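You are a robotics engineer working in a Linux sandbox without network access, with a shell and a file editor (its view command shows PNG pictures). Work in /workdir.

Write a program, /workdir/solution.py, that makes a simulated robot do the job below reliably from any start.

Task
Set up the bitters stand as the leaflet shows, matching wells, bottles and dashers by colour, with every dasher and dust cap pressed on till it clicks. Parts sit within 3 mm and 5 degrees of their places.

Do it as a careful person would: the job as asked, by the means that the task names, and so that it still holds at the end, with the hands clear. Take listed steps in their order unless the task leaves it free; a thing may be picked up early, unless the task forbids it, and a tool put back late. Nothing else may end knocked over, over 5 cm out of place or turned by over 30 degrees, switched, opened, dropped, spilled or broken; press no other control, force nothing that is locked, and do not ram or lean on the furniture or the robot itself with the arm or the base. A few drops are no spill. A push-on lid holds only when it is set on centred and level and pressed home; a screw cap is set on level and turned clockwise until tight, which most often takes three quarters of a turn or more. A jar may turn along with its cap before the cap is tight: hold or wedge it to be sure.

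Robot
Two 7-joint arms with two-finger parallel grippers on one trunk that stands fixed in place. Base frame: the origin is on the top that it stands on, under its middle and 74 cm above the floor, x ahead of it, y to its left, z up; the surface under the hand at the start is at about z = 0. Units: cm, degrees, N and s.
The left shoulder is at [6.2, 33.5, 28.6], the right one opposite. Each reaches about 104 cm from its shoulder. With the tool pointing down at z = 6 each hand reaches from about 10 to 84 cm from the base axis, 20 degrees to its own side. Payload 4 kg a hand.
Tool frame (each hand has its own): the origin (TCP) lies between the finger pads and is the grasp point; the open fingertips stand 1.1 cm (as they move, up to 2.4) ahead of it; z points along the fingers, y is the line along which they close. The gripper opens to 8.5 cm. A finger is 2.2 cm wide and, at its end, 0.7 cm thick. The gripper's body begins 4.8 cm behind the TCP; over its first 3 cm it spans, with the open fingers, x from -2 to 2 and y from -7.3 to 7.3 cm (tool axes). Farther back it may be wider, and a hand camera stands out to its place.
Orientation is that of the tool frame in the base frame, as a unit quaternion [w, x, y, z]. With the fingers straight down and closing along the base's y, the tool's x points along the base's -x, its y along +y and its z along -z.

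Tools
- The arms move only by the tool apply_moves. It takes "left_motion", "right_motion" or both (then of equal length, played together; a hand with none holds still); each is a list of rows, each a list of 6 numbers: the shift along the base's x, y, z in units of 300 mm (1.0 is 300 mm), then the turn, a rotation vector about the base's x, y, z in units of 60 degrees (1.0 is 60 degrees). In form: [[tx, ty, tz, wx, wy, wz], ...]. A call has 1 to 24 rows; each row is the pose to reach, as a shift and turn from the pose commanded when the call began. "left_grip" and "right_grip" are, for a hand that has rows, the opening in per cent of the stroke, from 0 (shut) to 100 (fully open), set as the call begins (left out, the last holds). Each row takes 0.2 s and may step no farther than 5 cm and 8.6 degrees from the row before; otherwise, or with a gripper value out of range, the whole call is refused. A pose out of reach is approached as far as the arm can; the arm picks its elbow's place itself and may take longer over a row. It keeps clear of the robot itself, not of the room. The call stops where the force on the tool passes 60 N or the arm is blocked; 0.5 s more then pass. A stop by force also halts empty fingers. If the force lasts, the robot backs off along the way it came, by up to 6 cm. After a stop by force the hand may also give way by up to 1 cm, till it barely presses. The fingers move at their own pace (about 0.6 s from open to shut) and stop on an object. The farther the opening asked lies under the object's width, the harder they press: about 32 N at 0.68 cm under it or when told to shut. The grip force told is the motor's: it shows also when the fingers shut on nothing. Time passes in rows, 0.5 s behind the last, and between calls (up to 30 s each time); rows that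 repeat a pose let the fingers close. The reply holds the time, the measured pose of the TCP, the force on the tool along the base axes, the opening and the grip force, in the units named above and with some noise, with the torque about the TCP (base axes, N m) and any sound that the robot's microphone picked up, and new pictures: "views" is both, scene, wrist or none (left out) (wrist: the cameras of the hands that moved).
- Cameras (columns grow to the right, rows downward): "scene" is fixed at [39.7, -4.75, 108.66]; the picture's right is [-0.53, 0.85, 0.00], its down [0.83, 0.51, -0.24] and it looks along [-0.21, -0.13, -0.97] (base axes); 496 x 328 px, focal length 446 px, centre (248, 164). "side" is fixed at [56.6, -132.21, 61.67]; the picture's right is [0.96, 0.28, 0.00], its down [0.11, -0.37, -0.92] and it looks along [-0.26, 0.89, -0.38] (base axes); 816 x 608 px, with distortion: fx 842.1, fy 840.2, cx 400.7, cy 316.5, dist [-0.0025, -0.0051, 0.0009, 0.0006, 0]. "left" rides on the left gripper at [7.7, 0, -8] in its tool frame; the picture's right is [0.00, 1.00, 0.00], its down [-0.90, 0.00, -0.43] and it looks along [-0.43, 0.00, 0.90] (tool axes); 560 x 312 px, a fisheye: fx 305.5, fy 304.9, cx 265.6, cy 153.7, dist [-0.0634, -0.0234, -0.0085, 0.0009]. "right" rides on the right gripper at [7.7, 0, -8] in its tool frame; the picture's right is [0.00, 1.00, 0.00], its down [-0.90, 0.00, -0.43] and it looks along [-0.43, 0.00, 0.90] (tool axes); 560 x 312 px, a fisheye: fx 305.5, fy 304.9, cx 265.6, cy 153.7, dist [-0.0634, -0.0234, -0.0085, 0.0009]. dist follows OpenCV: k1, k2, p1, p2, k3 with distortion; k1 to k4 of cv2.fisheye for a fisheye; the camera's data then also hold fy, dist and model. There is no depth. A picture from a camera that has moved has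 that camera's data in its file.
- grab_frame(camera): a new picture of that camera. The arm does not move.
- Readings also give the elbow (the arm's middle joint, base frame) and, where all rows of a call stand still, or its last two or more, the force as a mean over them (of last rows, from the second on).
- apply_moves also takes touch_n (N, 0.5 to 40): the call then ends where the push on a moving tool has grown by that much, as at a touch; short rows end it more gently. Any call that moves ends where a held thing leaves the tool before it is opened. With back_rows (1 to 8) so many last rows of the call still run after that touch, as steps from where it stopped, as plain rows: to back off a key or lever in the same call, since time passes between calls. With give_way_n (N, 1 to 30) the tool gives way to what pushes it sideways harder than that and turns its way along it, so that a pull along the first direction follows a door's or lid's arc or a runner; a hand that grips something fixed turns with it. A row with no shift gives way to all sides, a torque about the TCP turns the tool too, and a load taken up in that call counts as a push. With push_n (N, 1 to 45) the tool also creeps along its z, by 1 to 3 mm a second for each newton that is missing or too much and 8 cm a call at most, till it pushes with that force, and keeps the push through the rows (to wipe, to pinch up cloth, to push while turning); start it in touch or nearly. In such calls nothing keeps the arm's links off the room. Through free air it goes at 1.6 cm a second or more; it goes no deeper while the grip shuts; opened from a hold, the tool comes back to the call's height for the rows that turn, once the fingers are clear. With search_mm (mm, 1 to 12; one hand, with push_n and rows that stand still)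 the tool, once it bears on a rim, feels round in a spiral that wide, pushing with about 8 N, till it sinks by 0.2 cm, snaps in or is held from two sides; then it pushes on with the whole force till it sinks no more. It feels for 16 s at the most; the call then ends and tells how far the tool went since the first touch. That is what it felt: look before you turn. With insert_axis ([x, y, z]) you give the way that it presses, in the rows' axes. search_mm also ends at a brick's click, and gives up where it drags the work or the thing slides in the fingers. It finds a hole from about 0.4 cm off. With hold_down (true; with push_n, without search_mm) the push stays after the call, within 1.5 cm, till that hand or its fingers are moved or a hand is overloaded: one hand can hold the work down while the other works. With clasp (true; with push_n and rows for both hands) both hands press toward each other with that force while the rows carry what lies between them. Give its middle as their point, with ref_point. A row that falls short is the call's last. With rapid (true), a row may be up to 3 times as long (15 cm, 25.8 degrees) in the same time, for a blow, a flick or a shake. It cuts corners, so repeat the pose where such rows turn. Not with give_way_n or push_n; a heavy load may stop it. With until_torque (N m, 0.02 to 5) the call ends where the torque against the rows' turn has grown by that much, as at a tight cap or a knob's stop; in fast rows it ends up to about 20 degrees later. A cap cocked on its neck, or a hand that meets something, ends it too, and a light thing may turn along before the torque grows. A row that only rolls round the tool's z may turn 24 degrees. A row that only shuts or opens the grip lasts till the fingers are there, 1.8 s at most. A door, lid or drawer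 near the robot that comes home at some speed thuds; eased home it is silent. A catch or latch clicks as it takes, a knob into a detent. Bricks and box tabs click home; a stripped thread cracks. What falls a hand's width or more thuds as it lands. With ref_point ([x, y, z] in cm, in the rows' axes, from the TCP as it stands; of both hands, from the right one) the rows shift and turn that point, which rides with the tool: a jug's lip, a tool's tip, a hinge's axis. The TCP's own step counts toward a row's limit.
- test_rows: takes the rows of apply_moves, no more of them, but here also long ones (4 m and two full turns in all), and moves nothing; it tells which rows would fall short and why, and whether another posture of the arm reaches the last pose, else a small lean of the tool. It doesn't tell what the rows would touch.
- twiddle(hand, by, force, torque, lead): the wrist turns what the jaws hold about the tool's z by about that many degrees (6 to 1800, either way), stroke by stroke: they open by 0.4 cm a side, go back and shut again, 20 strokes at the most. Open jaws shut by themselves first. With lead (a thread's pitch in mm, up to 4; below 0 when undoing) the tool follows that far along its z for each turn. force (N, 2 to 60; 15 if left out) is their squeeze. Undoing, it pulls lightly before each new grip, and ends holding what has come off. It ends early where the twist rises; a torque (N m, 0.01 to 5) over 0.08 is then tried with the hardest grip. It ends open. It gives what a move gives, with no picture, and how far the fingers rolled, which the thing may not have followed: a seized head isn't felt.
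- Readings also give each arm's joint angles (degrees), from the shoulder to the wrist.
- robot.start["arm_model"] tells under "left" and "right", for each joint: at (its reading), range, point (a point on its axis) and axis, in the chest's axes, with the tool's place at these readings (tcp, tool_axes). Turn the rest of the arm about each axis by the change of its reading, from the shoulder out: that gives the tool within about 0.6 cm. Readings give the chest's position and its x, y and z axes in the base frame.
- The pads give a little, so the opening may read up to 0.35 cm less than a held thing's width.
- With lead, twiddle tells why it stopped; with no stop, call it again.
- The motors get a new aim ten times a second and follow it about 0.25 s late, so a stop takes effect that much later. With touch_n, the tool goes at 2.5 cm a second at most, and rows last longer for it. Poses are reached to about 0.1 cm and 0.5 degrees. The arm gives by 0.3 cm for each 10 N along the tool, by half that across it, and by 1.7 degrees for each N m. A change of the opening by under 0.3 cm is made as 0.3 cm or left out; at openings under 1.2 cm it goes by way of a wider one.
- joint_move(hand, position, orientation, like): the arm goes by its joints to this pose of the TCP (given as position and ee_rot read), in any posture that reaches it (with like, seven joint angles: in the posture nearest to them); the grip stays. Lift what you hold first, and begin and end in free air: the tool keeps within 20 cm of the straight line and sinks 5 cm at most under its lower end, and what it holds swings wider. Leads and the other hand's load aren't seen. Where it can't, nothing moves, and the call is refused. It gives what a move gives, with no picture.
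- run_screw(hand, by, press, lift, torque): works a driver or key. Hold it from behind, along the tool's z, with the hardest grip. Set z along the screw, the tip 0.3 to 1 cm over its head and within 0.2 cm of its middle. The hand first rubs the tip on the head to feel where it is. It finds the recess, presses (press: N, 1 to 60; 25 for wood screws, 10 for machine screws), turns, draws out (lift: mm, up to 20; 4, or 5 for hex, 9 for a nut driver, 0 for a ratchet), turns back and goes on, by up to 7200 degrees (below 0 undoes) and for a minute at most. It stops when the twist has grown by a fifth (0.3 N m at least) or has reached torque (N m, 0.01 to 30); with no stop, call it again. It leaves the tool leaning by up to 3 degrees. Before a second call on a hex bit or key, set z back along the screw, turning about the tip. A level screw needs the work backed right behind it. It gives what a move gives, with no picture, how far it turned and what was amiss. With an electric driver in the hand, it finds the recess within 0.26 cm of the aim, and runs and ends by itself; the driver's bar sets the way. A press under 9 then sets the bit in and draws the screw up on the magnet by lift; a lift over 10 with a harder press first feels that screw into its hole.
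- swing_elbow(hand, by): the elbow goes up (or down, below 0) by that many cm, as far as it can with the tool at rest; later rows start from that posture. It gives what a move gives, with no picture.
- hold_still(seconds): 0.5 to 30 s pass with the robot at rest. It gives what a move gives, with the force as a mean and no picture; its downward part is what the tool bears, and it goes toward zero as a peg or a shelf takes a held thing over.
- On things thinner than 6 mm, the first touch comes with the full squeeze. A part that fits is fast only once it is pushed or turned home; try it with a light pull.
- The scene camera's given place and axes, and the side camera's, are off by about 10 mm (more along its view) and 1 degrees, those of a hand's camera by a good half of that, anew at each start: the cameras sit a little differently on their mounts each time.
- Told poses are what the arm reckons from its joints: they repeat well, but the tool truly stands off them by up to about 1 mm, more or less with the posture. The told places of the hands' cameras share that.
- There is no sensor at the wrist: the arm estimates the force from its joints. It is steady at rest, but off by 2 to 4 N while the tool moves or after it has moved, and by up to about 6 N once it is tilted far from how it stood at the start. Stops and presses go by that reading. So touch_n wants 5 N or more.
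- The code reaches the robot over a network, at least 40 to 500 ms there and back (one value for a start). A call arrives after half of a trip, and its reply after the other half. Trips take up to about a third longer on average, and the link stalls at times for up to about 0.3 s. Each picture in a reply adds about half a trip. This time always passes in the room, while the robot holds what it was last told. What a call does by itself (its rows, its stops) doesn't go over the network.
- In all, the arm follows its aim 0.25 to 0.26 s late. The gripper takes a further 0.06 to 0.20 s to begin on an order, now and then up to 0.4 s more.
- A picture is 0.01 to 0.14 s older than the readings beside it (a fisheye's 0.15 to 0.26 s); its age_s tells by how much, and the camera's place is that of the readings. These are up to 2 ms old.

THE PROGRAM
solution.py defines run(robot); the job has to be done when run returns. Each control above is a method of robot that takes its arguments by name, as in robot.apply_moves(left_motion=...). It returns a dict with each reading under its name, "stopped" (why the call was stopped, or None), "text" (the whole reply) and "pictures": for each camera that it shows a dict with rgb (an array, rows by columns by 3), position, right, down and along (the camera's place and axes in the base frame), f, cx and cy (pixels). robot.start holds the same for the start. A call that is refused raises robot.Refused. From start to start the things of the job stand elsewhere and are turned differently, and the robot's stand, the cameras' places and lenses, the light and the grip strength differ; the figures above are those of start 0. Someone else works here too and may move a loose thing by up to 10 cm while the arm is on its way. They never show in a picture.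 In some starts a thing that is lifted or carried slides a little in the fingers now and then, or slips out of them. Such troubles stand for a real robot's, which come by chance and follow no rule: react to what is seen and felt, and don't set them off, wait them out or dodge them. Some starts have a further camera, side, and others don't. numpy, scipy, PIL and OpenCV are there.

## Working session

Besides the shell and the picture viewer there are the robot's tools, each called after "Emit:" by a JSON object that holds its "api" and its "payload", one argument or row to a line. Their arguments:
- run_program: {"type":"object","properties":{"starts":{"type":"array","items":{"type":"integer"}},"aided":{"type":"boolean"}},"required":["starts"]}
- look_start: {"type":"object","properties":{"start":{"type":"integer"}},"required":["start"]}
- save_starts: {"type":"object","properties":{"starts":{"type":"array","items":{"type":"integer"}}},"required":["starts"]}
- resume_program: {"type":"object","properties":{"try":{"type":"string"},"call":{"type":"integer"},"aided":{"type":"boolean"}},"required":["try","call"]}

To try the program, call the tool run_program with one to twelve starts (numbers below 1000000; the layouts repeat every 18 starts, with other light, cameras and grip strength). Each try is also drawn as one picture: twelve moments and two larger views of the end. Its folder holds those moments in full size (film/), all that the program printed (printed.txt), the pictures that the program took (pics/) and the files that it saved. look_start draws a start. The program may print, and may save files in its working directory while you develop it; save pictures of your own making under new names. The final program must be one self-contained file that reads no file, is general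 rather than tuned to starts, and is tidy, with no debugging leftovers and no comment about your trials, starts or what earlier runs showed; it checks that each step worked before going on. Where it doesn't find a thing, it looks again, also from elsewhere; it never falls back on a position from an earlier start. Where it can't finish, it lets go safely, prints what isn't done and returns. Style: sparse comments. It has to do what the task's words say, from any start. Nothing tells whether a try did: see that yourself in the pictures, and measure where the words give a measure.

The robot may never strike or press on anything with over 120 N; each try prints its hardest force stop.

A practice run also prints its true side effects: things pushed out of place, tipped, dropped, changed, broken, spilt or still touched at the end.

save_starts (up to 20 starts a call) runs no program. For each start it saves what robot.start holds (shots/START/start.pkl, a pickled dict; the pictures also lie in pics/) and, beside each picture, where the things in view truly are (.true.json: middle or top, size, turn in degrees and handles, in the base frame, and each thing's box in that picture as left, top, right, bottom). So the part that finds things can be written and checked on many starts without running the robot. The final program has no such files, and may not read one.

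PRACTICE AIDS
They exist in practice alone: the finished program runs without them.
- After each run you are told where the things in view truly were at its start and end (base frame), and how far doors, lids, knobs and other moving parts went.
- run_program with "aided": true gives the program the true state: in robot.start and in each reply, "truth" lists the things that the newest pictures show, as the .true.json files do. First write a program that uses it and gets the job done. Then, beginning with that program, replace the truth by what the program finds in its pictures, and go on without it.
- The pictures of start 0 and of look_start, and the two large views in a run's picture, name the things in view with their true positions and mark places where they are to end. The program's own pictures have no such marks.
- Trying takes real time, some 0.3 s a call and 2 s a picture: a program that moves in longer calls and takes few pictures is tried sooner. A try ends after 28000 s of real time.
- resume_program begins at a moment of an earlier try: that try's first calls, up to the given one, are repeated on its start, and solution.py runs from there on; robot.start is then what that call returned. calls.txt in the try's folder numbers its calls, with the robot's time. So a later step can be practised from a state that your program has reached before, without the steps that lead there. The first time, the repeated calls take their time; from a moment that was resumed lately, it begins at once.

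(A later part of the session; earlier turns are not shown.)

```bash
cd /workdir && cat src/10_base.py src/20_arm.py
```

```text
"""Sets up the bitters stand: bottles into their wells, then the dashers, then the dust caps.

Lengths are in cm, angles in degrees. A pose of the tool is (x, y, z, yaw, tilt).
"""
import contextlib
import itertools
from dataclasses import dataclass, field, replace
from functools import cache, cached_property, partial

import cv2
import numpy as np
from scipy import ndimage, optimize, spatial
from scipy.spatial.transform import Rotation

UP = np.array([0.0, 0.0, 1.0])
STROKE = 8.5
SHUT = 0.35  # an opening under this holds nothing
FINGERTIP = 2.4  # how far the shut fingertips stand ahead of the TCP
MOST_SETBACKS = 5  # in a row
MOST_TILT = 62
COLOURS = ("red", "green", "yellow", "purple")
WELLS = np.array([-11.1, -3.7, 3.7, 11.1])
STAND = np.array([29.6, 7.4, 4.2])
BLOCK = np.array([21.8, 4.8, 2.0])
HOLES = np.array([-8.7, -2.9, 2.9, 8.7])
LEAFLET = np.array([42.0, 19.3, 26.5])


DEBUG = {}  # dev
LOG = lambda *a: None  # dev
class Trouble(Exception):
    """A step did not work."""


class NoWay(Trouble):
    """An arm has no free way to a pose."""


@dataclass(frozen=True)
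class Kind:
    name: str
    skin: tuple  # (height, radius, height, radius, material) of its pieces; no material: its own colour
    balls: tuple  # (height, radius) of balls that enclose it
    radius: float  # of its widest piece
    middle: float  # height of the middle of that piece
    hold: float  # height at which the pads take it
    depth: float  # how far that place lies ahead of the TCP
    width: float  # what the opening reads there
    seat: float  # height of its foot when it is home
    entry: float  # how far it sinks from the rim to the seat
    play: float  # how far off centre it still goes in
    match: float  # how well it matches its model at the least when it is home
    rests: tuple = (0.0,)  # heights at which its foot may stand at first

    @property
    def height(self):
        return self.skin[-1][2]


BOTTLE = Kind("bottle",
              skin=((0.8, 2.35, 7.9, 2.35, None), (8.5, 2.35, 10.7, 1.1, "glass"), (10.7, 1.1, 13.5, 1.1, "glass")),
              balls=((2, 2.6), (4, 2.6), (6, 2.6), (7.6, 2.6), (9.6, 1.9), (11.2, 1.4), (12.6, 1.5)),
              radius=2.35, middle=4.4, hold=12.5, depth=1.1, width=2.37, seat=1.2, entry=3.0, play=0.15, match=0.2)
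DASHER = Kind("dasher",
              skin=((1.4, 0.75, 1.4, 1.35, None), (1.4, 1.35, 2.5, 1.35, None), (2.5, 1.35, 2.5, 0.95, None),
                    (2.5, 0.95, 3.5, 0.34, "steel"), (3.5, 0.34, 5.9, 0.34, "steel")),
              balls=((0.7, 0.95), (1.95, 1.45), (3.5, 0.6), (4.5, 0.55), (5.5, 0.55)),
              radius=1.35, middle=1.95, hold=1.95, depth=1.7, width=2.62, seat=13.3, entry=1.4, play=0.1,
              match=0.45, rests=(0.0, 0.6))
CAP = Kind("dust cap",
           skin=((0.0, 0.0, 0.0, 0.64, None), (0.0, 0.64, 2.1, 0.64, None), (2.1, 0.64, 2.1, 0.0, None)),
           balls=((0.55, 0.8), (1.55, 0.8)),
           radius=0.64, middle=1.05, hold=1.5, depth=1.8, width=1.28, seat=17.8, entry=1.4, play=0.07, match=0.55)
KINDS = (BOTTLE, DASHER, CAP)


@dataclass(eq=False)
class Part:
    kind: Kind
    colour: str
    foot: np.ndarray
    axis: np.ndarray = field(default_factory=UP.copy)

    def __str__(self):
        return f"{self.colour} {self.kind.name}"

    @property
    def upright(self):
        return self.axis[2] > 0.9

    @property
    def in_block(self):
        return self.kind is DASHER and self.upright and 0.3 < self.foot[2] < 1.0

    @property
    def lying(self):
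        return abs(self.axis[2]) < 0.9

    @property
    def centre(self):
        return self.at(self.kind.middle)

    def at(self, height):
        return self.foot + np.multiply.outer(height, self.axis)

    def balls(self):
        heights, radii = np.transpose(self.kind.balls)
        return np.c_[self.at(heights), radii]


def length(v):
    return np.linalg.norm(v, axis=-1)


def unit(v):
    return v / np.maximum(length(v), 1e-9)[..., None]


def dot(a, b):
    return np.sum(a * b, -1)


def heading(deg):
    a = np.radians(deg)
    return np.stack([np.cos(a), np.sin(a), 0 * a], -1)


def bearing(v):
    return np.degrees(np.arctan2(v[..., 1], v[..., 0]))


def angle_about(axis, a, b):
    return np.degrees(np.arctan2(dot(np.cross(a, b), axis), dot(a, b)))


def grid(*ranges):
    return np.stack(np.meshgrid(*ranges, indexing="ij"), -1).reshape(-1, len(ranges)).astype(float)


def gap_to(balls, points):
    """How far points lie from the nearest ball, seen from above."""
    distances, nearest = spatial.KDTree(balls[:, :2]).query(points[..., :2], 4)
    return (distances - balls[nearest, 3]).min(-1)


def gap_between(a, b):
    return (length(a[:, None, :3] - b[:, :3]) - a[:, 3:] - b[:, 3]).min()


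def placed(place, points):
    """Points given in the frame of a place (x, y, yaw), in the base frame; many places give many sets."""
    place, points = np.asarray(place, float)[..., None, :], np.asarray(points, float)
    along = heading(place[..., 2])
    return (place * [1, 1, 0] + points[:, :1] * along + points[:, 1:2] * np.cross(UP, along)
            + points[:, 2:] * UP)


def attitude(poses):
    """Tool axes as columns. The camera looks along the yaw; a positive tilt raises its side."""
    h, tilt = heading(poses[..., 3]), np.radians(poses[..., 4:])
    c, s = np.cos(tilt), np.sin(tilt)
    return np.stack([s * UP - c * h, np.cross(UP, h), -s * h - c * UP], -1)


def shifted(pose, by):
    return pose + np.r_[by, 0, 0]


def drawn_back(pose, by):
    return shifted(pose, -by * attitude(pose)[:, 2])


def rotvec(matrix):
    return Rotation.from_matrix(matrix).as_rotvec(degrees=True)


def rotation(vec):
    return Rotation.from_rotvec(vec, degrees=True).as_matrix()


def between(poses, step, turn=7.8):
    """Poses along a chain of straight legs, without the first, eased in and out."""
    poses = np.array(poses, float)
    legs = np.diff(poses, axis=0)
    rows = np.r_[0, np.cumsum(np.maximum(length(legs[:, :3]) / step, length(legs[:, 3:]) / turn) + 1e-6)]
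    count = int(np.ceil(rows[-1])) + (2 if rows[-1] > 2 else 0)
    ramp = np.minimum(np.arange(1, count + 1), np.arange(count, 0, -1))
    marks = np.cumsum(np.minimum(ramp, 3))
    return np.stack([np.interp(marks / marks[-1] * rows[-1], rows, p) for p in poses.T], -1)
class Arm:
    """One arm, kept in its elbow-up posture."""

    def __init__(self, robot, name):
        self.robot, self.name = robot, name
        self.reply = start = robot.start
        model = start["arm_model"][name]
        points = np.array(model["point"]) @ np.array(start["chest axes"]) + start["chest position"]
        self.shoulder = points[1]
        self.upper = length(points[3] - points[1])
        self.fore = length(points[5] - points[3])
        self.hand = length(np.subtract(model["tcp"], model["point"][5]))
        self.sense = -np.sign(np.dot(model["axis"][6], model["tool_axes"][2]))
        self.mount = np.zeros(6)  # how the camera sits off its told place
        self.gain = np.ones(3)  # what takes out the camera's colour cast
        self.load = None  # the part in the fingers, in the tool frame
        self.stride = 40  # how far the wrist may turn in one call, for that swings the elbow aside
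        self.clicks = 0
        self.sync()

    def read(self, what):
        return np.array(self.reply[f"{self.name}_{what}"])

    @property
    def tcp(self):
        return self.read("position")

    @property
    def axes(self):
        return Rotation.from_quat(np.roll(self.read("ee_rot"), -1)).as_matrix()

    @property
    def opening(self):
        return float(self.read("opening"))

    def carried(self):
        return replace(self.load, foot=self.tcp + self.axes @ self.load.foot, axis=self.axes @ self.load.axis)

    def sync(self):
        """Take the measured pose for the commanded one."""
        self.aim, self.aim_axes = self.tcp, self.axes
        yaw = bearing(self.axes[:, 1]) - 90
        self.pose = np.r_[self.tcp, yaw, np.degrees(np.arctan2(self.axes[2, 0], -self.axes[2, 2]))]
        wound = self.azimuth(self.pose) + 180 + self.sense * self.read("joint angles")[6]
        self.pose[3] += 360 * np.round((wound - yaw) / 360)

    def wrist(self, poses):
        return poses[..., :3] - self.hand * attitude(poses)[..., 2]

    def azimuth(self, poses):
        return bearing(self.wrist(poses) - self.shoulder)

    def unwound(self, poses):
        """The same poses with the yaw that the last joint can turn to."""
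        poses = np.array(poses, float)
        azimuth = self.azimuth(poses)
        poses[..., 3] = azimuth + (poses[..., 3] - azimuth) % 360
        return poses

    def elbow(self, poses):
        span = self.wrist(poses) - self.shoulder
        d = length(span)[..., None]
        along = (self.upper ** 2 - self.fore ** 2 + d ** 2) / (2 * d)
        out = np.sqrt(np.maximum(self.upper ** 2 - along ** 2, 0))
        return self.shoulder + along * span / d + out * unit(UP - span * span[..., 2:] / d ** 2)

    def joints(self, poses):
        wrist, elbow, axes = self.wrist(poses), self.elbow(poses), attitude(poses)
        span, upper, fore = wrist - self.shoulder, elbow - self.shoulder, unit(wrist - elbow)
        across, hinge = unit(np.cross(UP, span)), unit(np.cross(fore, axes[..., 2]))
        return np.array([self.sense * bearing(span), angle_about(across, UP, upper), 0 * span[..., 0],
                         angle_about(across, upper, fore), -self.sense * angle_about(fore, across, hinge),
                         angle_about(hinge, fore, axes[..., 2]),
                         -self.sense * angle_about(axes[..., 2], -hinge, axes[..., 1])])

    def slack(self, poses):
        """How far inside its range the arm is at each pose, in degrees or the like."""
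        turn, lean, _, fold, swivel, bend, twist = self.joints(poses)
        reach = length(self.wrist(poses) - self.shoulder)
        return np.min([150 - abs(turn), 3 * (lean - 5), 2 * (141 - fold), 4 * (self.upper + self.fore - 2 - reach),
                       75 - abs(swivel), bend - 18, 113 - bend, 160 - abs(twist)], 0)

    def lifted(self, pose, height=0.0):
        """The pose raised to a height, and drawn in or out as far as the reach needs it."""
        pose = np.r_[pose[:2], max(height, pose[2]), pose[3:]]
        outward = heading(self.azimuth(pose))
        tries = np.array([shifted(pose, d * outward) for d in sorted(range(-24, 13, 2), key=abs)])
        return tries[np.argmax(self.slack(tries) > 0)]

    def untangle(self):
        """Come back from a posture with the upper arm turned round."""
        if self.read("joint angles")[1] > 0:
            return
        LOG("untangle", self.name, self.read("joint angles"), self.joints(self.pose))  # dev
        try:
            self.reply = self.robot.joint_move(hand=self.name, position=self.tcp.tolist(),
                                               orientation=self.read("ee_rot").tolist(),
                                               like=self.joints(self.pose).tolist())
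        except self.robot.Refused as refusal:
            print(f"The {self.name} arm keeps its posture: {refusal}")
        LOG("   ->", self.read("joint angles"))  # dev
        self.sync()

    def lift_elbow(self):
        if length(self.read("elbow") - self.elbow(self.pose)) > 4.5:
            with contextlib.suppress(self.robot.Refused):
                self.reply = self.robot.swing_elbow(hand=self.name, by=20)

    def rows(self, poses):
        turns = rotvec(attitude(poses) @ self.aim_axes.T)
        for last, turn in zip(turns, turns[1:]):
            if length(turn - last) > 180:
                turn -= 360 * unit(turn)
        return {f"{self.name}_motion": np.c_[(poses[:, :3] - self.aim) / 30, turns / 60].tolist()}

    def can_follow(self, path):
        marks = np.linspace(0, len(path) - 1, min(len(path), 24)).round().astype(int)
        try:
            return "fall short" not in self.robot.test_rows(**self.rows(path[marks]))["text"]
        except self.robot.Refused:
            return True

    def send(self, poses, grip=None, pressing=False, **options):
        """Run one call; tells whether it came to its end without a touch."""
        if grip is not None:
            options[f"{self.name}_grip"] = float(np.clip(grip / STROKE * 100, 0, 100))
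        try:
            self.reply = self.robot.apply_moves(**self.rows(poses), **options)
        except self.robot.Refused as refusal:
            raise Trouble(f"a move of the {self.name} arm was refused: {refusal}") from refusal
        stopped = self.reply["stopped"]
        self.clicks += any(line.startswith("heard") and "snap" in line for line in self.reply["text"].splitlines())
        if self.load and self.opening < SHUT:
            raise Trouble(f"the {self.load} slipped out of the fingers")
        if stopped and "as much as was asked" in stopped:
            self.pose = poses[np.argmin(abs(poses[:, 2] - self.tcp[2]))].copy()
            self.pose[2] = self.tcp[2]
            self.aim, self.aim_axes = self.pose[:3] - 0.025 * self.push() * UP, attitude(self.pose)
            return False
        self.pose = poses[-1].copy()
        self.aim, self.aim_axes = self.pose[:3].copy(), attitude(self.pose)
        miss, twist = self.tcp - self.aim, rotvec(self.axes @ self.aim_axes.T)
        if stopped or not pressing and (length(miss) > 0.8 or length(twist) > 2.5):
            raise Trouble(f"the {self.name} arm did not get there: {stopped or 'it fell short'}")
        if not pressing:
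            self.aim += 0.3 * miss
            self.aim_axes = rotation(0.3 * twist) @ self.aim_axes
        return True

    def push(self):
        return float(self.read("contact_force")[2])

    def follow(self, path, grip=None, **options):
        path = np.vstack([path, path[-1]])
        turn = abs(np.diff(np.c_[path[:, 3] - self.azimuth(path), path[:, 4]], axis=0)).sum()
        for rows in np.array_split(path, int(np.ceil(max(len(path) / 24, turn / self.stride)))):
            if not self.send(rows, grip, **options):
                return False
            if turn > 10:
                self.lift_elbow()
            grip = None
        return True

    def move(self, pose, step=3.0, **options):
        return self.follow(between([self.pose, pose], step), **options)

    def grip(self, opening, **options):
        self.send(np.array([self.pose] * 3), grip=opening, **options)

    def lower(self, pose, force, step):
        """Go to a pose with care; tells whether the tool met something on the way."""
        count = int(length(pose[:3] - self.pose[:3]) / step) + 1
        return not self.follow(np.linspace(self.pose, pose, count + 1)[1:], touch_n=force, pressing=True)
```

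```bash
cd /workdir && cat src/60_job.py
```

```text
class Job:
    def __init__(self, robot):
        self.arms = [Arm(robot, name) for name in ("left", "right")]
        self.room = Room(self.arms)
        self.eyes, self.planner = Eyes(robot, self.room), Planner(self.room)
        self.busy = None  # the arm at work; the other one is in its berth
        self.calibrated = False
        self.rounds = 0

    def travel(self, arm, goal, floor=19.0, opening=None):
        width = arm.opening if opening is None else opening
        for leg in Router(self.room, arm, goal, width).legs(floor):
            if np.ptp(leg, axis=0).max() > 0.02:
                arm.follow(between(leg, 3.2 if arm.load else 4.4), grip=opening)
                opening = None
        if opening is not None:
            arm.grip(opening)

    def park(self, arm):
        if length(self.room.berths[arm][:3] - arm.pose[:3]) > 5:
            with contextlib.suppress(NoWay):
                self.travel(arm, self.room.berths[arm])

    def use(self, arm):
        self.park(self.arms[arm is self.arms[0]])
        self.busy = arm

    def views(self, arm, poses):
        """Pictures from those of some poses that the arm can get to."""
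        pictures = []
        for pose in poses:
            pose = arm.lifted(arm.unwound(pose))
            if arm.slack(pose) > 0 and self.room.gaps(arm, pose[None], self.room.obstacles(arm), STROKE)[0] > 1.5:
                self.use(arm)
                with contextlib.suppress(NoWay):
                    self.travel(arm, pose, opening=STROKE)
                    pictures.append(self.eyes.look(arm))
        return pictures

    def first_look(self):
        """Turn each hand round above the table, to find the stand and the leaflet."""
        pictures = [self.eyes.look(arm) for arm in self.arms]
        for arm in self.arms:
            arm.move(arm.lifted(shifted(arm.pose, [-6 * (0 < self.rounds < 3), 0, 0]), 37))
            arm.untangle()
        for tilt, turns in ((0, [45, 135, 225, 315]), (15, [90, 180, 270])):
            for arm in self.arms:
                azimuth = arm.azimuth(arm.pose)
                for turn in turns[::1 if arm.pose[3] - azimuth < 180 else -1]:
                    arm.move(np.r_[arm.pose[:3], azimuth + turn, tilt])
                    pictures.append(self.eyes.look(arm))
                arm.gain = wood_gain([p.data["rgb"] for p in pictures if p.arm is arm])
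            if self.eyes.find_fixtures(pictures):
                return pictures
        self.rounds += 1
        raise Trouble("the stand and its leaflet are not to be seen")

    def over_stand(self, arm, shots):
        stand = self.room.stand
        azimuth = bearing(np.r_[stand[:2], 0] - arm.shoulder)
        return [np.r_[placed(stand, [[along, 0, height]])[0], azimuth + turn, 0] for along, height, turn in shots]

    def over_table(self, arm, spread=(1, 1)):
        """Poses that show the arm's side of the table, other ones each time."""
        side = np.sign(arm.shoulder[1])
        shift = [5 * np.sin(self.rounds * 2.0), 8 * np.sin(self.rounds * 1.3), 0, 50 * self.rounds, 0]
        poses = np.array([(52, 20, 36, 200, 0), (38, 24, 34, 180, 0), (38, 28, 32, 270, 0), (28, 6, 30, 120, 0)])
        return (poses + shift) * [spread[0], spread[1] * side, 1, side, 1]

    def calibrate(self, pictures):
        """Fit each hand's camera to the stand's rings, seen from all round."""
        shots = [(0, 24, 40), (5, 18, 110), (-5, 24, 180), (-5, 18, 250), (5, 24, 320)]
        for arm in self.arms[::-1]:
            pictures += self.views(arm, [*self.over_table(arm), *self.over_stand(arm, shots)])
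            if not self.eyes.track_stand([p for p in pictures if p.arm is arm], arm=arm):
                raise Trouble(f"the {arm.name} camera cannot be fitted to the stand")
        self.calibrated = True
        return pictures

    def survey(self, pictures):
        """Look round, farther afield each time, till all parts are found."""
        for spread in ((1, 1), (1.2, 1.9), (0.6, 0.5)):
            if pictures and self.eyes.take_stock(pictures):
                return
            self.rounds += 1
            for arm in sorted(self.arms, key=lambda arm: arm is not self.busy):
                over_stand = self.over_stand(arm, [(0, 27, 90 + 70 * self.rounds)])
                pictures += self.views(arm, [*self.over_table(arm, spread), *over_stand])
        self.eyes.take_stock(pictures)

    def approach(self, grasps):
        """Go to the start of the first of some grasps that the arm has a way to."""
        for grasp in grasps[:30:5]:
            self.planner.tried.append(grasp)
            self.use(grasp.arm)
            with contextlib.suppress(NoWay):
                self.travel(grasp.arm, grasp.start, opening=grasp.opening)
                if grasp.arm.can_follow(between([grasp.start, drawn_back(grasp.pose, 6), grasp.pose], 3.0)):
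                    return grasp
        raise Trouble(f"there is no way to the {grasps[0].part}")

    def pick(self, grasps):
        """Take a part up; gives the arm that has it."""
        grasp = self.approach(grasps)
        arm, part = grasp.arm, grasp.part
        LOG("pick", part, arm.name, grasp.pose.round(1), round(grasp.opening, 1), round(grasp.merit, 1))  # dev
        pictures = [self.eyes.look(arm)]
        if not self.eyes.track(pictures, part, 0.9):
            raise Trouble(f"the {part} is no longer where it was")

        def aim():
            turn = (bearing(part.axis) - grasp.pose[3] + 90) % 180 - 90 if part.lying else 0
            return grasp_poses(part, grasp.pose + [0, 0, 0, turn, 0])[0]

        above = 0.7 * (part.balls()[:, 2].max() - aim()[2]) + 4.5
        arm.move(drawn_back(aim(), max(above, 3)))
        if arm.lower(aim(), 9, 0.45):
            raise Trouble(f"the fingers met something on their way to the {part}")
        pictures.append(self.eyes.look(arm))
        if not self.eyes.track(pictures, part):
            raise Trouble(f"the {part} is not between the fingers")
        if abs(aim() - arm.pose)[:3].max() > 0.08:
            arm.move(aim(), 0.3)
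        load = in_hand(part, arm.tcp, arm.axes)
        arm.grip(0, pressing=True)
        LOG("grip", arm.opening, arm.read("gripper_force"), load.foot.round(2))  # dev
        if abs(arm.opening - part.kind.width) > 0.25:
            arm.grip(grasp.opening, pressing=True)
            raise Trouble(f"the fingers did not close on the {part}")
        arm.load = replace(load, foot=load.foot * [1, 0, 1], axis=unit(load.axis * [1, 0, 1]))
        self.room.parts.remove(part)
        arm.move(shifted(arm.pose, 2.5 * UP), 1.0)
        return arm

    def carry(self, arm, poses, rise):
        """Bring the load over the first of some poses that the arm has a way to."""
        for pose in poses[:12:2]:
            with contextlib.suppress(NoWay):
                self.travel(arm, shifted(pose, rise * UP), floor=0)
                if arm.can_follow(between([arm.pose, pose], 3.0)):
                    return pose
        raise NoWay(f"there is no way to carry the {arm.load}")

    def release(self, arm):
        """Open the fingers and draw them off the part."""
        part, arm.load = arm.carried(), None
        self.room.parts.append(part)
        arm.grip(part.kind.width + 1.6, pressing=True)
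        arm.move(drawn_back(arm.pose, 6 if part.kind is DASHER else 4), 1.5)
        return part

    def set_down(self, arm, spot, yaw=None):
        """Stand the load on a spot, or lay it there with the tool at a yaw."""
        lying = yaw is not None
        poses = self.planner.placing(arm, arm.load, spot, lying=lying)[0]
        if lying:
            poses = poses[np.argsort(abs((poses[:, 3] - yaw + 180) % 360 - 180))]
        yaw = self.carry(arm, poses, 3)[3]
        picture = self.eyes.look(arm)
        self.eyes.check_load(picture)
        if not self.eyes.is_bare(picture, spot):
            raise NoWay(f"the spot for the {arm.load} is not free")
        pose = set_poses(arm.load, spot, yaw, lying)[0]
        arm.move(shifted(pose, 0.8 * UP), 1.0)
        if not arm.lower(shifted(pose, -1.0 * UP), 5, 0.08):
            raise Trouble(f"the {arm.load} did not come to rest")
        LOG("set down", arm.tcp[2] - pose[2], arm.push())  # dev
        arm.move(shifted(arm.pose, 0.02 * UP), pressing=True)
        part = self.release(arm)
        part.axis = unit(part.axis * [1, 1, 0]) if lying else UP
        part.foot[2] = part.kind.radius * lying

    def put_away(self, arm):
        """Set the load down wherever there is room."""
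        ways = [None, arm.pose[3]] if abs(upright_tilt(arm.load)) < MOST_TILT else [arm.pose[3]]
        for yaw, spot in itertools.product(ways, itertools.islice(self.planner.free_spots(arm.tcp), 8)):
            with contextlib.suppress(NoWay):
                return self.set_down(arm, spot, yaw)
        raise Trouble(f"there is no room for the {arm.load}")

    def target(self, pictures, kind, colour):
        """Where a part's foot is to go, from a look at what takes it."""
        under = self.room.stack(colour)[-1:]
        if not any(self.eyes.track(pictures, part) for part in under) and not self.eyes.track_stand(pictures):
            raise Trouble("the stand is no longer where it was")
        return np.r_[under[0].foot[:2], kind.seat] if under else self.room.seat(kind, colour)

    def insert(self, arm, colour):
        """Bring the load to its seat, press it home and let go."""
        room, kind = self.room, arm.load.kind
        poses = self.planner.placing(arm, arm.load, room.seat(kind, colour), room.stack(colour))[0]
        yaw = self.carry(arm, poses, kind.entry + 5.5)[3]
        pictures = []
        for rise in (0.6, 0.4):
            pictures.append(self.eyes.look(arm))
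            self.eyes.check_load(pictures[-1])
            pose = set_poses(arm.load, self.target(pictures, kind, colour), yaw)[0]
            arm.move(shifted(pose, (kind.entry + rise) * UP), 1.5)
        arm.clicks = 0
        self.feel_in(arm, pose)
        clicked = kind is BOTTLE or self.press(arm, (20, 23, 26))
        arm.move(shifted(arm.pose, 0.025 * max(arm.push(), 0) * UP), pressing=True)
        room.home[kind, colour] = part = self.release(arm)
        room.unpressed += [] if clicked else [part]
        part.foot[2], part.axis = kind.seat, UP
        if not self.eyes.track([self.eyes.look(arm)], part):
            raise Trouble(f"the {part} does not show in its seat")

    def feel_in(self, arm, pose):
        """Lower the load into its seat; where it lands on the rim, try round about."""
        kind = arm.load.kind
        rings = [r * 1.3 * kind.play * heading(pose[3] + np.arange(0, 360, 60 / r)) for r in (1, 2, 3)]
        for hop in np.vstack([0 * UP, *rings]):
            aim = shifted(pose, hop)
            if hop.any():
                arm.move(shifted(arm.pose, 0.35 * UP), pressing=True)
                arm.move(np.r_[aim[:2], arm.pose[2:]])
            touched = arm.lower(shifted(aim, -1.2 * UP), 6, 0.11)
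            LOG("feel", hop[:2].round(2), "dz", round(arm.tcp[2] - pose[2], 2), arm.read("contact_force"), (arm.tcp - aim[:3])[:2].round(2))  # dev
            if not touched:
                break
            if arm.tcp[2] - pose[2] < 0.45 * kind.entry:
                return
        arm.move(shifted(pose, (kind.entry + 2) * UP), 1.0)
        raise Trouble(f"the {arm.load} did not go in")

    def press(self, arm, forces):
        """Push down with one force after the other, till it clicks; tells whether it did."""
        for force in forces:
            if not arm.clicks:
                start = np.r_[arm.pose[:2], arm.aim[2], arm.pose[3:]]
                goal = shifted(start, -(0.08 + 0.035 * max(force - arm.push(), 0)) * UP)
                arm.follow(np.linspace(start, goal, 6)[1:], pressing=True)
                LOG("press", force, arm.read("contact_force"), arm.tcp[2], arm.clicks)  # dev
        return arm.clicks > 0

    def press_home(self, part):
        """Press on the top of a part that sits loose in its seat, with the shut fingertips."""
        below_tips = replace(part, foot=(FINGERTIP + part.kind.height) * UP, axis=-UP)
        stack = [other for other in self.room.parts if length((other.foot - part.foot)[:2]) < 1]
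        for arm in sorted(self.arms, key=lambda arm: arm is not self.busy):
            for pose in self.planner.placing(arm, below_tips, part.foot, stack)[0][:1]:
                self.use(arm)
                self.travel(arm, shifted(pose, 4 * UP), opening=3.0)
                self.eyes.track([self.eyes.look(arm)], part)
                pose[:2] = part.foot[:2]
                arm.move(shifted(pose, 1.2 * UP), 0.5, grip=0)
                arm.clicks = 0
                touched = arm.lower(shifted(pose, -0.6 * UP), 7, 0.12)
                clicked = touched and self.press(arm, (22, 28, 34))
                arm.move(shifted(pose, 3 * UP), 1.0)
                if not touched:
                    raise Trouble(f"the {part} is not there to be pressed")
                if not clicked:
                    print(f"The {part} was pressed firmly, but no click was heard.")
                return self.room.unpressed.remove(part)
        raise Trouble(f"the {part} is out of reach")

    def shift(self, part, wanted):
        """Move a part to a free spot, if there is a way to."""
        for grasp, spot, yaw in self.planner.shift(part, wanted):
            LOG("shift", part, spot, yaw)  # dev
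            self.set_down(self.pick([grasp]), spot, yaw)
            return True
        return False

    def fittings(self, part, colour):
        return self.planner.fittings(part, self.room.seat(part.kind, colour), self.room.stack(colour), self.busy)

    def step(self, kind):
        """Fit one part of a kind, or else make way for that."""
        room = self.room
        pairs = [(part, room.wanting(kind)[0] if kind is CAP else part.colour) for part in room.loose(kind)]
        if not pairs:
            raise Trouble(f"a {kind.name} is missing")
        ways = [(grasps, colour) for part, colour in pairs if (grasps := self.fittings(part, colour))]
        if ways:
            grasps, colour = max(ways, key=lambda way: way[0][0].merit)
            if grasps[0].merit > 5 or len(ways) == len(pairs):
                return self.insert(self.pick(grasps), colour)
        for part, colour in pairs:
            if self.shift(part, lambda moved: self.fittings(moved, colour)):
                return
        for other in room.loose():
            if any(0 < length(other.centre - part.centre) < 12 for part, _ in pairs) and self.shift(other, bool):
                return
        raise Trouble(f"no {kind.name} is within reach")

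    def recover(self):
        """Put down what is in the fingers and take the hands up."""
        for arm in self.arms:
            arm.reply = arm.robot.hold_still(seconds=1)
            arm.sync()
            arm.lift_elbow()
            if arm.load and arm.opening > SHUT:
                self.put_away(arm)
            arm.load = None
            if arm.pose[2] < 19:
                arm.move(drawn_back(arm.pose, 5), 1.5, pressing=True)

    def prepare(self):
        if self.calibrated:
            self.recover()
        self.survey([] if self.calibrated else self.calibrate(self.first_look()))

    def assemble(self):
        room = self.room
        while room.unpressed or any(map(room.wanting, KINDS)):
            if room.unpressed:
                self.press_home(room.unpressed[0])
            else:
                self.step(next(filter(room.wanting, KINDS)))
        pictures = self.views(self.busy, self.over_stand(self.busy, [(0, 30, 90), (0, 30, 180), (0, 30, 270)]))
        if pictures and not (self.eyes.track_stand(pictures) and self.eyes.check_stand(pictures)):
            raise Trouble("the stand does not look as it should")

    def work(self):
        setbacks = most = 0
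        while setbacks < MOST_SETBACKS:
            try:
                self.prepare()
                return self.assemble()
            except Trouble as trouble:
                print(f"Setback: {trouble}.")
                setbacks = 1 if len(self.room.home) > most else setbacks + 1
                most = max(most, len(self.room.home))
                for arm in self.arms:
                    arm.sync()

    def finish(self):
        """Let go, get the hands clear and tell what is left to do."""
        for arm in self.arms if self.calibrated else ():
            with contextlib.suppress(Trouble):
                if arm.load:
                    self.recover()
            with contextlib.suppress(Trouble):
                if arm.load:
                    arm.lower(np.r_[arm.pose[:2], FINGERTIP, arm.pose[3:]], 6, 0.4)
                    self.release(arm)
                self.park(arm)
        for kind in KINDS:
            for colour in self.room.wanting(kind):
                print(f"Not done: the {kind.name} for the {colour} well.")
        for part in self.room.unpressed:
            print(f"Not done: the {part} is not pressed home.")


def run(robot):
    job = Job(robot)
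    job.work()
    job.finish()
```

```bash
cd /workdir && cat src/40_room.py src/45_routes.py src/50_plans.py
```

```text
def hand_boxes(opening):
    """Boxes (low and high corner, tool frame) round the half of the hand that lies at y > 0."""
    half, tip = opening / 2, np.interp(opening, [3, 6, STROKE], [FINGERTIP, 1.95, 1.1])
    return np.array([
        [[-1.1, half, tip - 1.5], [1.1, half + 0.9, tip]],
        [[-1.1, half, tip - 3.7], [1.1, half + 1.5, tip - 1.5]],
        [[-2.0, half, tip - 6.0], [2.0, half + 3.2, tip - 3.7]],
        [[-2.0, 0.0, -10.0], [2.0, 6.4 + 0.1 * opening, -3.8]],
        [[-5.6, 0.0, -13.0], [10.0, 2.5, -7.5]],
        [[-3.6, 0.0, -20.0], [3.6, 3.8, -7.5]],
        [[-4.5, 0.0, -17.5], [8.6, 4.7, -14.0]],
        [[-4.5, 0.0, -35.0], [4.5, 4.5, -20.0]]])


def chain(a, b, radius):
    points = np.linspace(a, b, int(length(np.subtract(b, a)) / radius) + 2)
    return np.c_[points, np.full(len(points), radius)]


def slab(place, size, radius=0.9):
    """Balls along the top and the sides of a box."""
    inner = size - [1.3, 1.3, 0.65]
    spread = [np.linspace(-s / 2, s / 2, int(s / 1.2) + 2) for s in inner[:2]]
    points = grid(*spread, np.arange(inner[2], 0.5, -1.4))
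    points = points[(points[:, 2] == inner[2]) | (abs(points[:, :2]) == inner[:2] / 2).any(1)]
    return np.c_[placed(place, points), np.full(len(points), radius)]


def leaflet_face(across, up):
    """Points of the leaflet's page in its own frame; up runs from 0 at its foot to 1."""
    across, up = grid(across, up).T
    return np.c_[across, up * 13.5 - LEAFLET[1] / 2, up * LEAFLET[2]]


def body(arm, pose):
    """Balls round the parts of an arm that stand out from its column."""
    wrist, elbow = arm.wrist(pose), arm.elbow(pose)
    ends = pose[:3] + np.array([[0, 5.3, -5], [0, -5.3, -5], [6, 0, -12]]) @ attitude(pose).T
    return np.vstack([chain(arm.shoulder, elbow, 7.5), chain(elbow, wrist, 7.0), chain(wrist, pose[:3], 7.0),
                      np.c_[ends, [6, 6, 7.5]]])


MAST = np.vstack([chain([0, 0, 2], [0, 0, 4.5], 5.2), chain([3.5, 0, 12], [-30, 0, 86], 2.6),
                  slab([-1.8, 0, 0], np.array([18.6, 5.6, 3.0])) + [0, 0, 8.2, 0]])


class Room:
    """What is known of the table, and how near the arms come to it."""

    def __init__(self, arms):
        self.arms = arms
        self.stand = self.block = self.leaflet = None
        self.wall = None  # its normal, pointing into it, and its distance
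        self.clutter = np.zeros((0, 4))
        self.bare = np.zeros((0, 3))
        self.parts = []  # all but the one in the fingers
        self.home = {}  # the fitted ones, by kind and the colour of their well
        self.unpressed = []  # those of them that have not clicked yet
        self.berths = {}

    def well(self, colour):
        return placed(self.stand, [[WELLS[COLOURS.index(colour)], 0, 0]])[0]

    def seat(self, kind, colour):
        return self.well(colour) + kind.seat * UP

    def stack(self, colour):
        return [part for (_, well), part in self.home.items() if well == colour]

    def wanting(self, kind):
        return [colour for colour in COLOURS if (kind, colour) not in self.home]

    def loose(self, kind=None):
        return [p for p in self.parts if p not in self.home.values() and kind in (None, p.kind)]

    def fixtures(self, clutter=True, block=True, stand=True):
        balls = [MAST, self.clutter] if clutter else [MAST]
        if self.stand is not None and stand:
            balls.append(slab(self.stand, STAND))
        if self.block is not None and block:
            balls.append(slab(self.block, BLOCK))
        if self.leaflet is not None:
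            page = placed(self.leaflet, leaflet_face(np.linspace(-20.5, 20.5, 22), np.linspace(0.02, 0.98, 16)))
            balls.append(np.c_[page, np.full(len(page), 1.3)])
        balls += [chain(arm.shoulder * [1, 1, 0], arm.shoulder, 5.5) for arm in self.arms]
        return np.vstack(balls)

    def veil(self, pictures, skip=(), stand=True):
        """Tell pictures what blocks their view; gives those things' balls."""
        balls = np.vstack([self.fixtures(clutter=False, stand=stand)] + [p.balls() for p in self.parts if p not in skip])
        for picture in pictures:
            picture.cover(np.vstack([balls, picture.load]))
        return balls

    def obstacles(self, arm=None, skip=(), parked=True):
        """Balls round all but the skipped parts; for an arm, round the other one too, in its berth or as it is."""
        balls = [self.fixtures(block=not any(p.in_block for p in skip))]
        balls += [p.balls() for p in self.parts if p not in skip]
        balls += [body(other, self.berths[other] if parked else other.pose)
                  for other in self.arms if arm and other is not arm]
        return np.vstack(balls)

    def gaps(self, arm, poses, balls, opening, load=None):
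        """For each pose, the least distance (up to 4) of the hand, its load and the arm from things."""
        axes, boxes = attitude(poses), hand_boxes(opening)
        tall = balls[(balls[:, 2] > 15) & (length(balls[:, :2] - arm.shoulder[:2]) > 0.1)]
        balls = balls[spatial.KDTree(poses[:, :3]).query(balls[:, :3])[0] < np.where(balls[:, 2] > 8, 46, 30)]
        local = (balls[:, :3] - poses[:, None, :3]) @ axes
        local[..., 1] = abs(local[..., 1])
        span = balls[:, 3] + 4
        near = ((local > boxes[:, 0].min(0) - span[:, None]) & (local < boxes[:, 1].max(0) + span[:, None])).all(-1)
        p, b = np.nonzero(near)
        out = np.maximum(np.maximum(boxes[:, 0] - local[p, b, None], local[p, b, None] - boxes[:, 1]), 0)
        gaps = np.full(len(poses), 4.0)
        np.minimum.at(gaps, p, length(out).min(-1) - balls[b, 3])

        if load is not None:
            for ball in load.balls():
                centre = poses[:, :3] + axes @ ball[:3]
                gaps = np.minimum(gaps, (length(balls[:, :3] - centre[:, None]) - balls[:, 3]).min(1, initial=9) - ball[3])

        corners = np.vstack([grid(b[:, 0], [-b[1, 1], b[1, 1]], b[:, 2]) for b in boxes[1:]])
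        corners = poses[:, None, :3] + corners @ axes.transpose(0, 2, 1)
        gaps = np.minimum(gaps, corners[..., 2].min(1))

        elbow, wrist = arm.elbow(poses), arm.wrist(poses)
        for a, b in ((arm.shoulder + 0 * elbow, elbow), (elbow, wrist)):
            link, to = (b - a)[:, None], tall[:, :3] - a[:, None]
            part = np.clip(dot(to, link) / dot(link, link), 0, 1)[..., None]
            gaps = np.minimum(gaps, (length(to - part * link) - tall[:, 3]).min(1) - 6.5)
        if self.wall is not None:
            normal, distance = self.wall
            roomier = max(distance, arm.shoulder @ normal + 9)  # the arm's own column is clear of the wall
            gaps = np.min([gaps, distance - (corners @ normal).max(1), distance - wrist @ normal - 5,
                           roomier - elbow @ normal - 11], 0)
        return gaps

    def settle_arms(self):
        """Give each arm a berth, high up and as far to its own side as the wall allows, and its stride."""
        for arm in self.arms:
            azimuth = np.arange(90, -60, -10) * np.sign(arm.shoulder[1])
            poses = np.c_[np.zeros((len(azimuth), 3)), azimuth + 180, np.full(len(azimuth), 80)]
            poses[:, :3] = arm.shoulder + 36 * heading(azimuth) + 54 * UP + arm.hand * attitude(poses)[..., 2]
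            wide = poses[:, :3] @ self.wall[0] < self.wall[1] - 15
            gaps = self.gaps(arm, poses, self.obstacles(), STROKE)
            self.berths[arm] = poses[np.argmax(np.minimum(gaps, 0.5) + wide)]
            arm.stride = 150 if self.wall[1] - arm.shoulder @ self.wall[0] > 50 else 40
class Router:
    """Finds a way for an arm to a goal that keeps clear of everything."""

    def __init__(self, room, arm, goal, opening):
        self.arm, self.ends = arm, np.array([arm.pose, goal])
        self.gaps = partial(room.gaps, arm, balls=room.obstacles(arm, parked=False), opening=opening, load=arm.load)
        self.end_gaps = self.gaps(self.ends)
        self.least_slack = min(arm.slack(self.ends).min(), 0) - 4
        self.random = np.random.default_rng(0)

    def free(self, path, wanted):
        """Which poses keep a wanted gap; near the ends, a little less than these have will do."""
        away = length((path[:, None] - self.ends) * [1, 1, 1, 0.1, 0.1])
        needs = np.minimum((self.end_gaps - 0.15 + 0.25 * away).min(1), wanted)
        return (self.arm.slack(path) > self.least_slack) & (self.gaps(path) >= needs)

    def passable(self, chain, wanted=0.8):
        return self.free(between(chain, 1.5), wanted).all()

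    def exit(self, end, height):
        """A pose at a height with a free way to one of the ends, straight over it or back along the tool."""
        pose = self.ends[end]
        back = drawn_back(pose, max(height - pose[2], 0) / max(np.cos(np.radians(pose[4])), 0.5))
        tops = [self.arm.lifted(top, height) for top in (pose, back)]
        return next((top for top in tops if self.passable([pose, top], min(self.end_gaps[end], 0.4) - 0.25)), None)

    def arc(self, a, b):
        """From one pose to another with the wrist swinging round the shoulder."""
        arm, t = self.arm, np.linspace(0, 1, 13)
        poses = a + t[:, None] * (b - a)
        ends = arm.wrist(np.array([a, b])) - arm.shoulder
        azimuth, radius, height = (np.interp(t, [0, 1], v) for v in (bearing(ends), length(ends[:, :2]), ends[:, 2]))
        wrist = arm.shoulder + radius[:, None] * heading(azimuth) + height[:, None] * UP
        poses[:, :3] = wrist + arm.hand * attitude(poses)[..., 2]
        return poses

    def grow(self, tree, aim):
        """Lengthen a tree's nearest branch toward a pose; gives that branch."""
        branch = min(tree, key=lambda branch: length((branch[-1] - aim) * [1, 1, 1, 0.3, 0.3]))
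        path = between([branch[-1], aim], 1.5)
        count = np.argmin(np.r_[self.free(path, 0.8), False])
        if count == len(path) or count > 3:
            branch = branch + [aim if count == len(path) else path[count - 3]]
            tree.append(branch)
        return branch

    def wander(self, a, b):
        """A chain of poses from one to another, where two random trees that grow from them meet."""
        trees, spine = ([[a]], [[b]]), self.arc(a, b)
        for turn in [1, -1] * 40:
            aim = self.random.choice(spine) + self.random.normal([0, 0, 4, 0, 0], [12, 12, 8, 50, 20])
            aim[2] = max(aim[2], min(a[2], b[2]))
            one, other = trees[::turn]
            first = self.grow(one, aim)
            second = self.grow(other, first[-1])
            if second[-1] is first[-1]:
                rest, chain = (first + second[-2::-1])[::turn][1:], [a]
                while rest:
                    skip = next((i for i in range(len(rest) - 1, 0, -1) if self.passable([chain[-1], rest[i]])), 0)
                    chain, rest = chain + [rest[skip]], rest[skip + 1:]
                return chain
        return None

    def crossings(self, floor):
        """Chains of poses between two exits, the lowest and plainest first."""
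        start, goal = self.ends[:, 2]
        low = max(floor, goal if self.arm.load else min(start, goal))
        heights = sorted({low, max(low, start), max(low, goal), *np.arange(np.ceil(low) + 1.5, 46, 2.5)})
        exit_at = cache(self.exit)
        for wanted, height in itertools.product((2.0, 0.8), heights):
            a, b = exit_at(0, height), exit_at(1, height)
            if a is not None and b is not None:
                yield from (chain for chain in ([a, b], self.arc(a, b)) if self.passable(chain, wanted))
        for height in (low + 6, low, low + 12, low):
            a, b = (next((top for h in (height, low, low - 5, low - 10) if (top := exit_at(end, h)) is not None),
                         self.ends[end]) for end in (0, 1))
            if chain := self.wander(a, b):
                yield chain

    def legs(self, floor):
        """The way up, across and down."""
        for chain in itertools.islice(self.crossings(floor), 12):
            legs = [self.ends[0], chain[0]], chain, [chain[-1], self.ends[1]]
            if self.arm.can_follow(np.vstack([between(leg, 3.0) for leg in legs])):
                return legs
        raise NoWay(f"there is no free way for the {self.arm.name} arm")
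def grasp_poses(part, poses):
    """Poses with the given yaws and tilts at which the pads take a part, the fingertips just clear of the ground."""
    poses = np.array(poses, float)
    poses[..., :3] = part.at(part.kind.hold) - part.kind.depth * attitude(poses)[..., 2]
    tilt = np.radians(poses[..., 4])
    lowest = poses[..., 2] - FINGERTIP * np.cos(tilt) - 1.1 * abs(np.sin(tilt))
    raised = np.maximum(BLOCK[2] * part.in_block + 0.2 - lowest, 0)
    poses[..., 2] += raised
    return poses, raised


def in_hand(part, tcp, axes):
    return replace(part, foot=(part.foot - tcp) @ axes, axis=part.axis @ axes)


def upright_tilt(load):
    return np.degrees(np.arctan2(load.axis[0], -load.axis[2]))


def set_poses(load, spot, yaws, lying=False):
    """Poses at which a load stands with its foot on a spot, or lies there."""
    tilt = upright_tilt(load)
    poses = grid([0], [0], [0], np.atleast_1d(yaws), [tilt - 90 * np.sign(tilt) * lying])
    poses[:, :3] = (spot + load.kind.radius * UP - attitude(poses) @ load.centre if lying
                    else spot - attitude(poses) @ load.foot)
    return poses


@dataclass
class Grasp:
    arm: Arm
    part: Part
    pose: np.ndarray
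    start: np.ndarray  # where the approach begins
    opening: float
    load: Part
    merit: float


class Planner:
    """Chooses how to take parts and where to put them."""

    def __init__(self, room):
        self.room = room
        self.tried = []  # grasps that were used before

    def merit(self, arm, path, balls, opening):
        """How good it is to work at the first pose of a path; below 0: it can't be done."""
        slack = arm.slack(path).min()
        gap = self.room.gaps(arm, path, balls, opening).min() if slack > 0 else -1
        if gap < -0.1:
            return -1.0
        return 3 + np.interp(gap, [-0.1, 0.5, 1.5], [-1, 1.2, 2]) + min(slack / 12, 1) - abs(path[0, 3] - arm.pose[3]) / 1000

    def grasps(self, arm, part):
        """The ways in which an arm can take a part, the best first."""
        yaws = bearing(part.axis) + [0, 180] if part.lying else np.arange(0, 360, 15)
        most = 30 if part.upright else 60
        poses, raised = grasp_poses(part, grid([0], [0], [0], yaws, np.arange(-most, most + 1, 15)))
        poses = arm.unwound(poses[raised < (0.85 if part.kind is CAP else 0.7)])
        balls, grasps = self.room.obstacles(arm, [part]), []
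        for pose in poses[arm.slack(poses) > 0]:
            level = pose if part.lying else np.r_[pose[:4], min(pose[4], 0)]  # keeps the part's side in view
            start = arm.lifted(drawn_back(level, max(19.5 - pose[2], 8)))
            path = np.vstack([[drawn_back(pose, by) for by in (0, 1.5, 3)], np.linspace(drawn_back(pose, 6), start, 4),
                              [shifted(pose, by * UP) for by in (3, 6)]])
            load = in_hand(part, pose[:3], attitude(pose))
            cost = max(pose[4] / 10, -pose[4] / 20) if part.upright else abs(pose[4]) / 90
            cost += sum(1.5 for old in self.tried if old.arm is arm and (abs(old.pose - pose) < [2, 2, 2, 35, 5]).all())
            for spare in (2.2, 1.3, 0.7):
                merit = self.merit(arm, path, balls, part.kind.width + spare)
                if merit > 0:
                    grasps.append(Grasp(arm, part, pose, start, part.kind.width + spare, load, merit + spare / 2 - cost))
                if merit > 5:
                    break
        return sorted(grasps, key=lambda grasp: -grasp.merit)

    def placing(self, arm, load, spot, skip=(), rise=9.0, lying=False):
        """The poses, best first, at which an arm can put a load on a spot, and their merits."""
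        poses = arm.unwound(set_poses(load, spot, np.arange(0, 360, 15), lying))
        paths = poses[:, None] + np.outer(np.linspace(0, rise, 4), [0, 0, 1, 0, 0])
        balls = self.room.obstacles(arm, skip)
        merits = np.array([self.merit(arm, path, balls, load.kind.width + 1.6) for path in paths])
        order = np.argsort(-merits)[:(merits > 0).sum()]
        return poses[order], merits[order]

    def fittings(self, part, seat, under, busy):
        """Grasps with which a part can be brought to its seat, the best first."""
        found = []
        for arm in self.room.arms if part.upright else ():
            ends = {}
            for grasp in self.grasps(arm, part):
                if grasp.pose[4] not in ends:
                    ends[grasp.pose[4]] = self.placing(arm, grasp.load, seat, [part, *under])[1].max(initial=-1)
                if ends[grasp.pose[4]] > 0:
                    found.append(replace(grasp, merit=grasp.merit + ends[grasp.pose[4]] / 2 + 1.0 * (arm is busy)))
        return sorted(found, key=lambda grasp: -grasp.merit)

    def free_spots(self, near, skip=()):
        """Spots of the table with much room round them, the best first."""
        spots = self.room.bare
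        clear = gap_to(self.room.obstacles(skip=skip), spots)
        merits = np.minimum(clear, 10) - 0.1 * length(spots[:, :2] - near[:2]) - 0.1 * length(spots[:, :2] - self.room.stand[:2])
        chosen = []
        for i in np.argsort(-merits):
            if clear[i] > 4 and all(length(spots[i] - other) > 7 for other in chosen):
                chosen.append(spots[i])
                yield spots[i]

    def shift(self, part, wanted):
        """Grasps, spots and yaws (for laying it) that bring a part to where it is as wanted, or can be stood up."""
        grasps = sorted((grasp for arm in self.room.arms for grasp in self.grasps(arm, part)),
                        key=lambda grasp: -grasp.merit)
        kinds = list({(g.arm, g.pose[4], round(upright_tilt(g.load))): g for g in reversed(grasps)}.values())
        kinds.sort(key=lambda grasp: -grasp.merit)
        spots = list(itertools.islice(self.free_spots(part.centre, [part]), 12))
        for spot in spots:
            ways = [g for g in kinds if abs(upright_tilt(g.load)) < MOST_TILT
                    and len(self.placing(g.arm, g.load, spot, [part])[0]) > 2]
            if ways and self.suppose(part, replace(part, foot=spot, axis=UP), wanted):
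                yield from ((grasp, spot, None) for grasp in ways)
        kinds = [g for g in kinds if not part.upright and abs(abs(upright_tilt(g.load)) - 90) < MOST_TILT]
        for spot, grasp in itertools.product(spots[:5], kinds[:3]):
            for pose in self.placing(grasp.arm, grasp.load, spot, [part], lying=True)[0][::2]:
                axes = attitude(pose)
                laid = replace(part, foot=pose[:3] + axes @ grasp.load.foot, axis=axes @ grasp.load.axis)
                if self.suppose(part, laid, self.can_stand_up):
                    yield grasp, spot, pose[3]

    def can_stand_up(self, part):
        return any(abs(upright_tilt(grasp.load)) < 50 and grasp.merit > 5
                   for arm in self.room.arms for grasp in self.grasps(arm, part))

    def suppose(self, part, moved, test):
        """What a test says of a part if it were moved."""
        parts = self.room.parts
        self.room.parts = [moved if p is part else p for p in parts]
        try:
            return test(moved)
        finally:
            self.room.parts = parts
```

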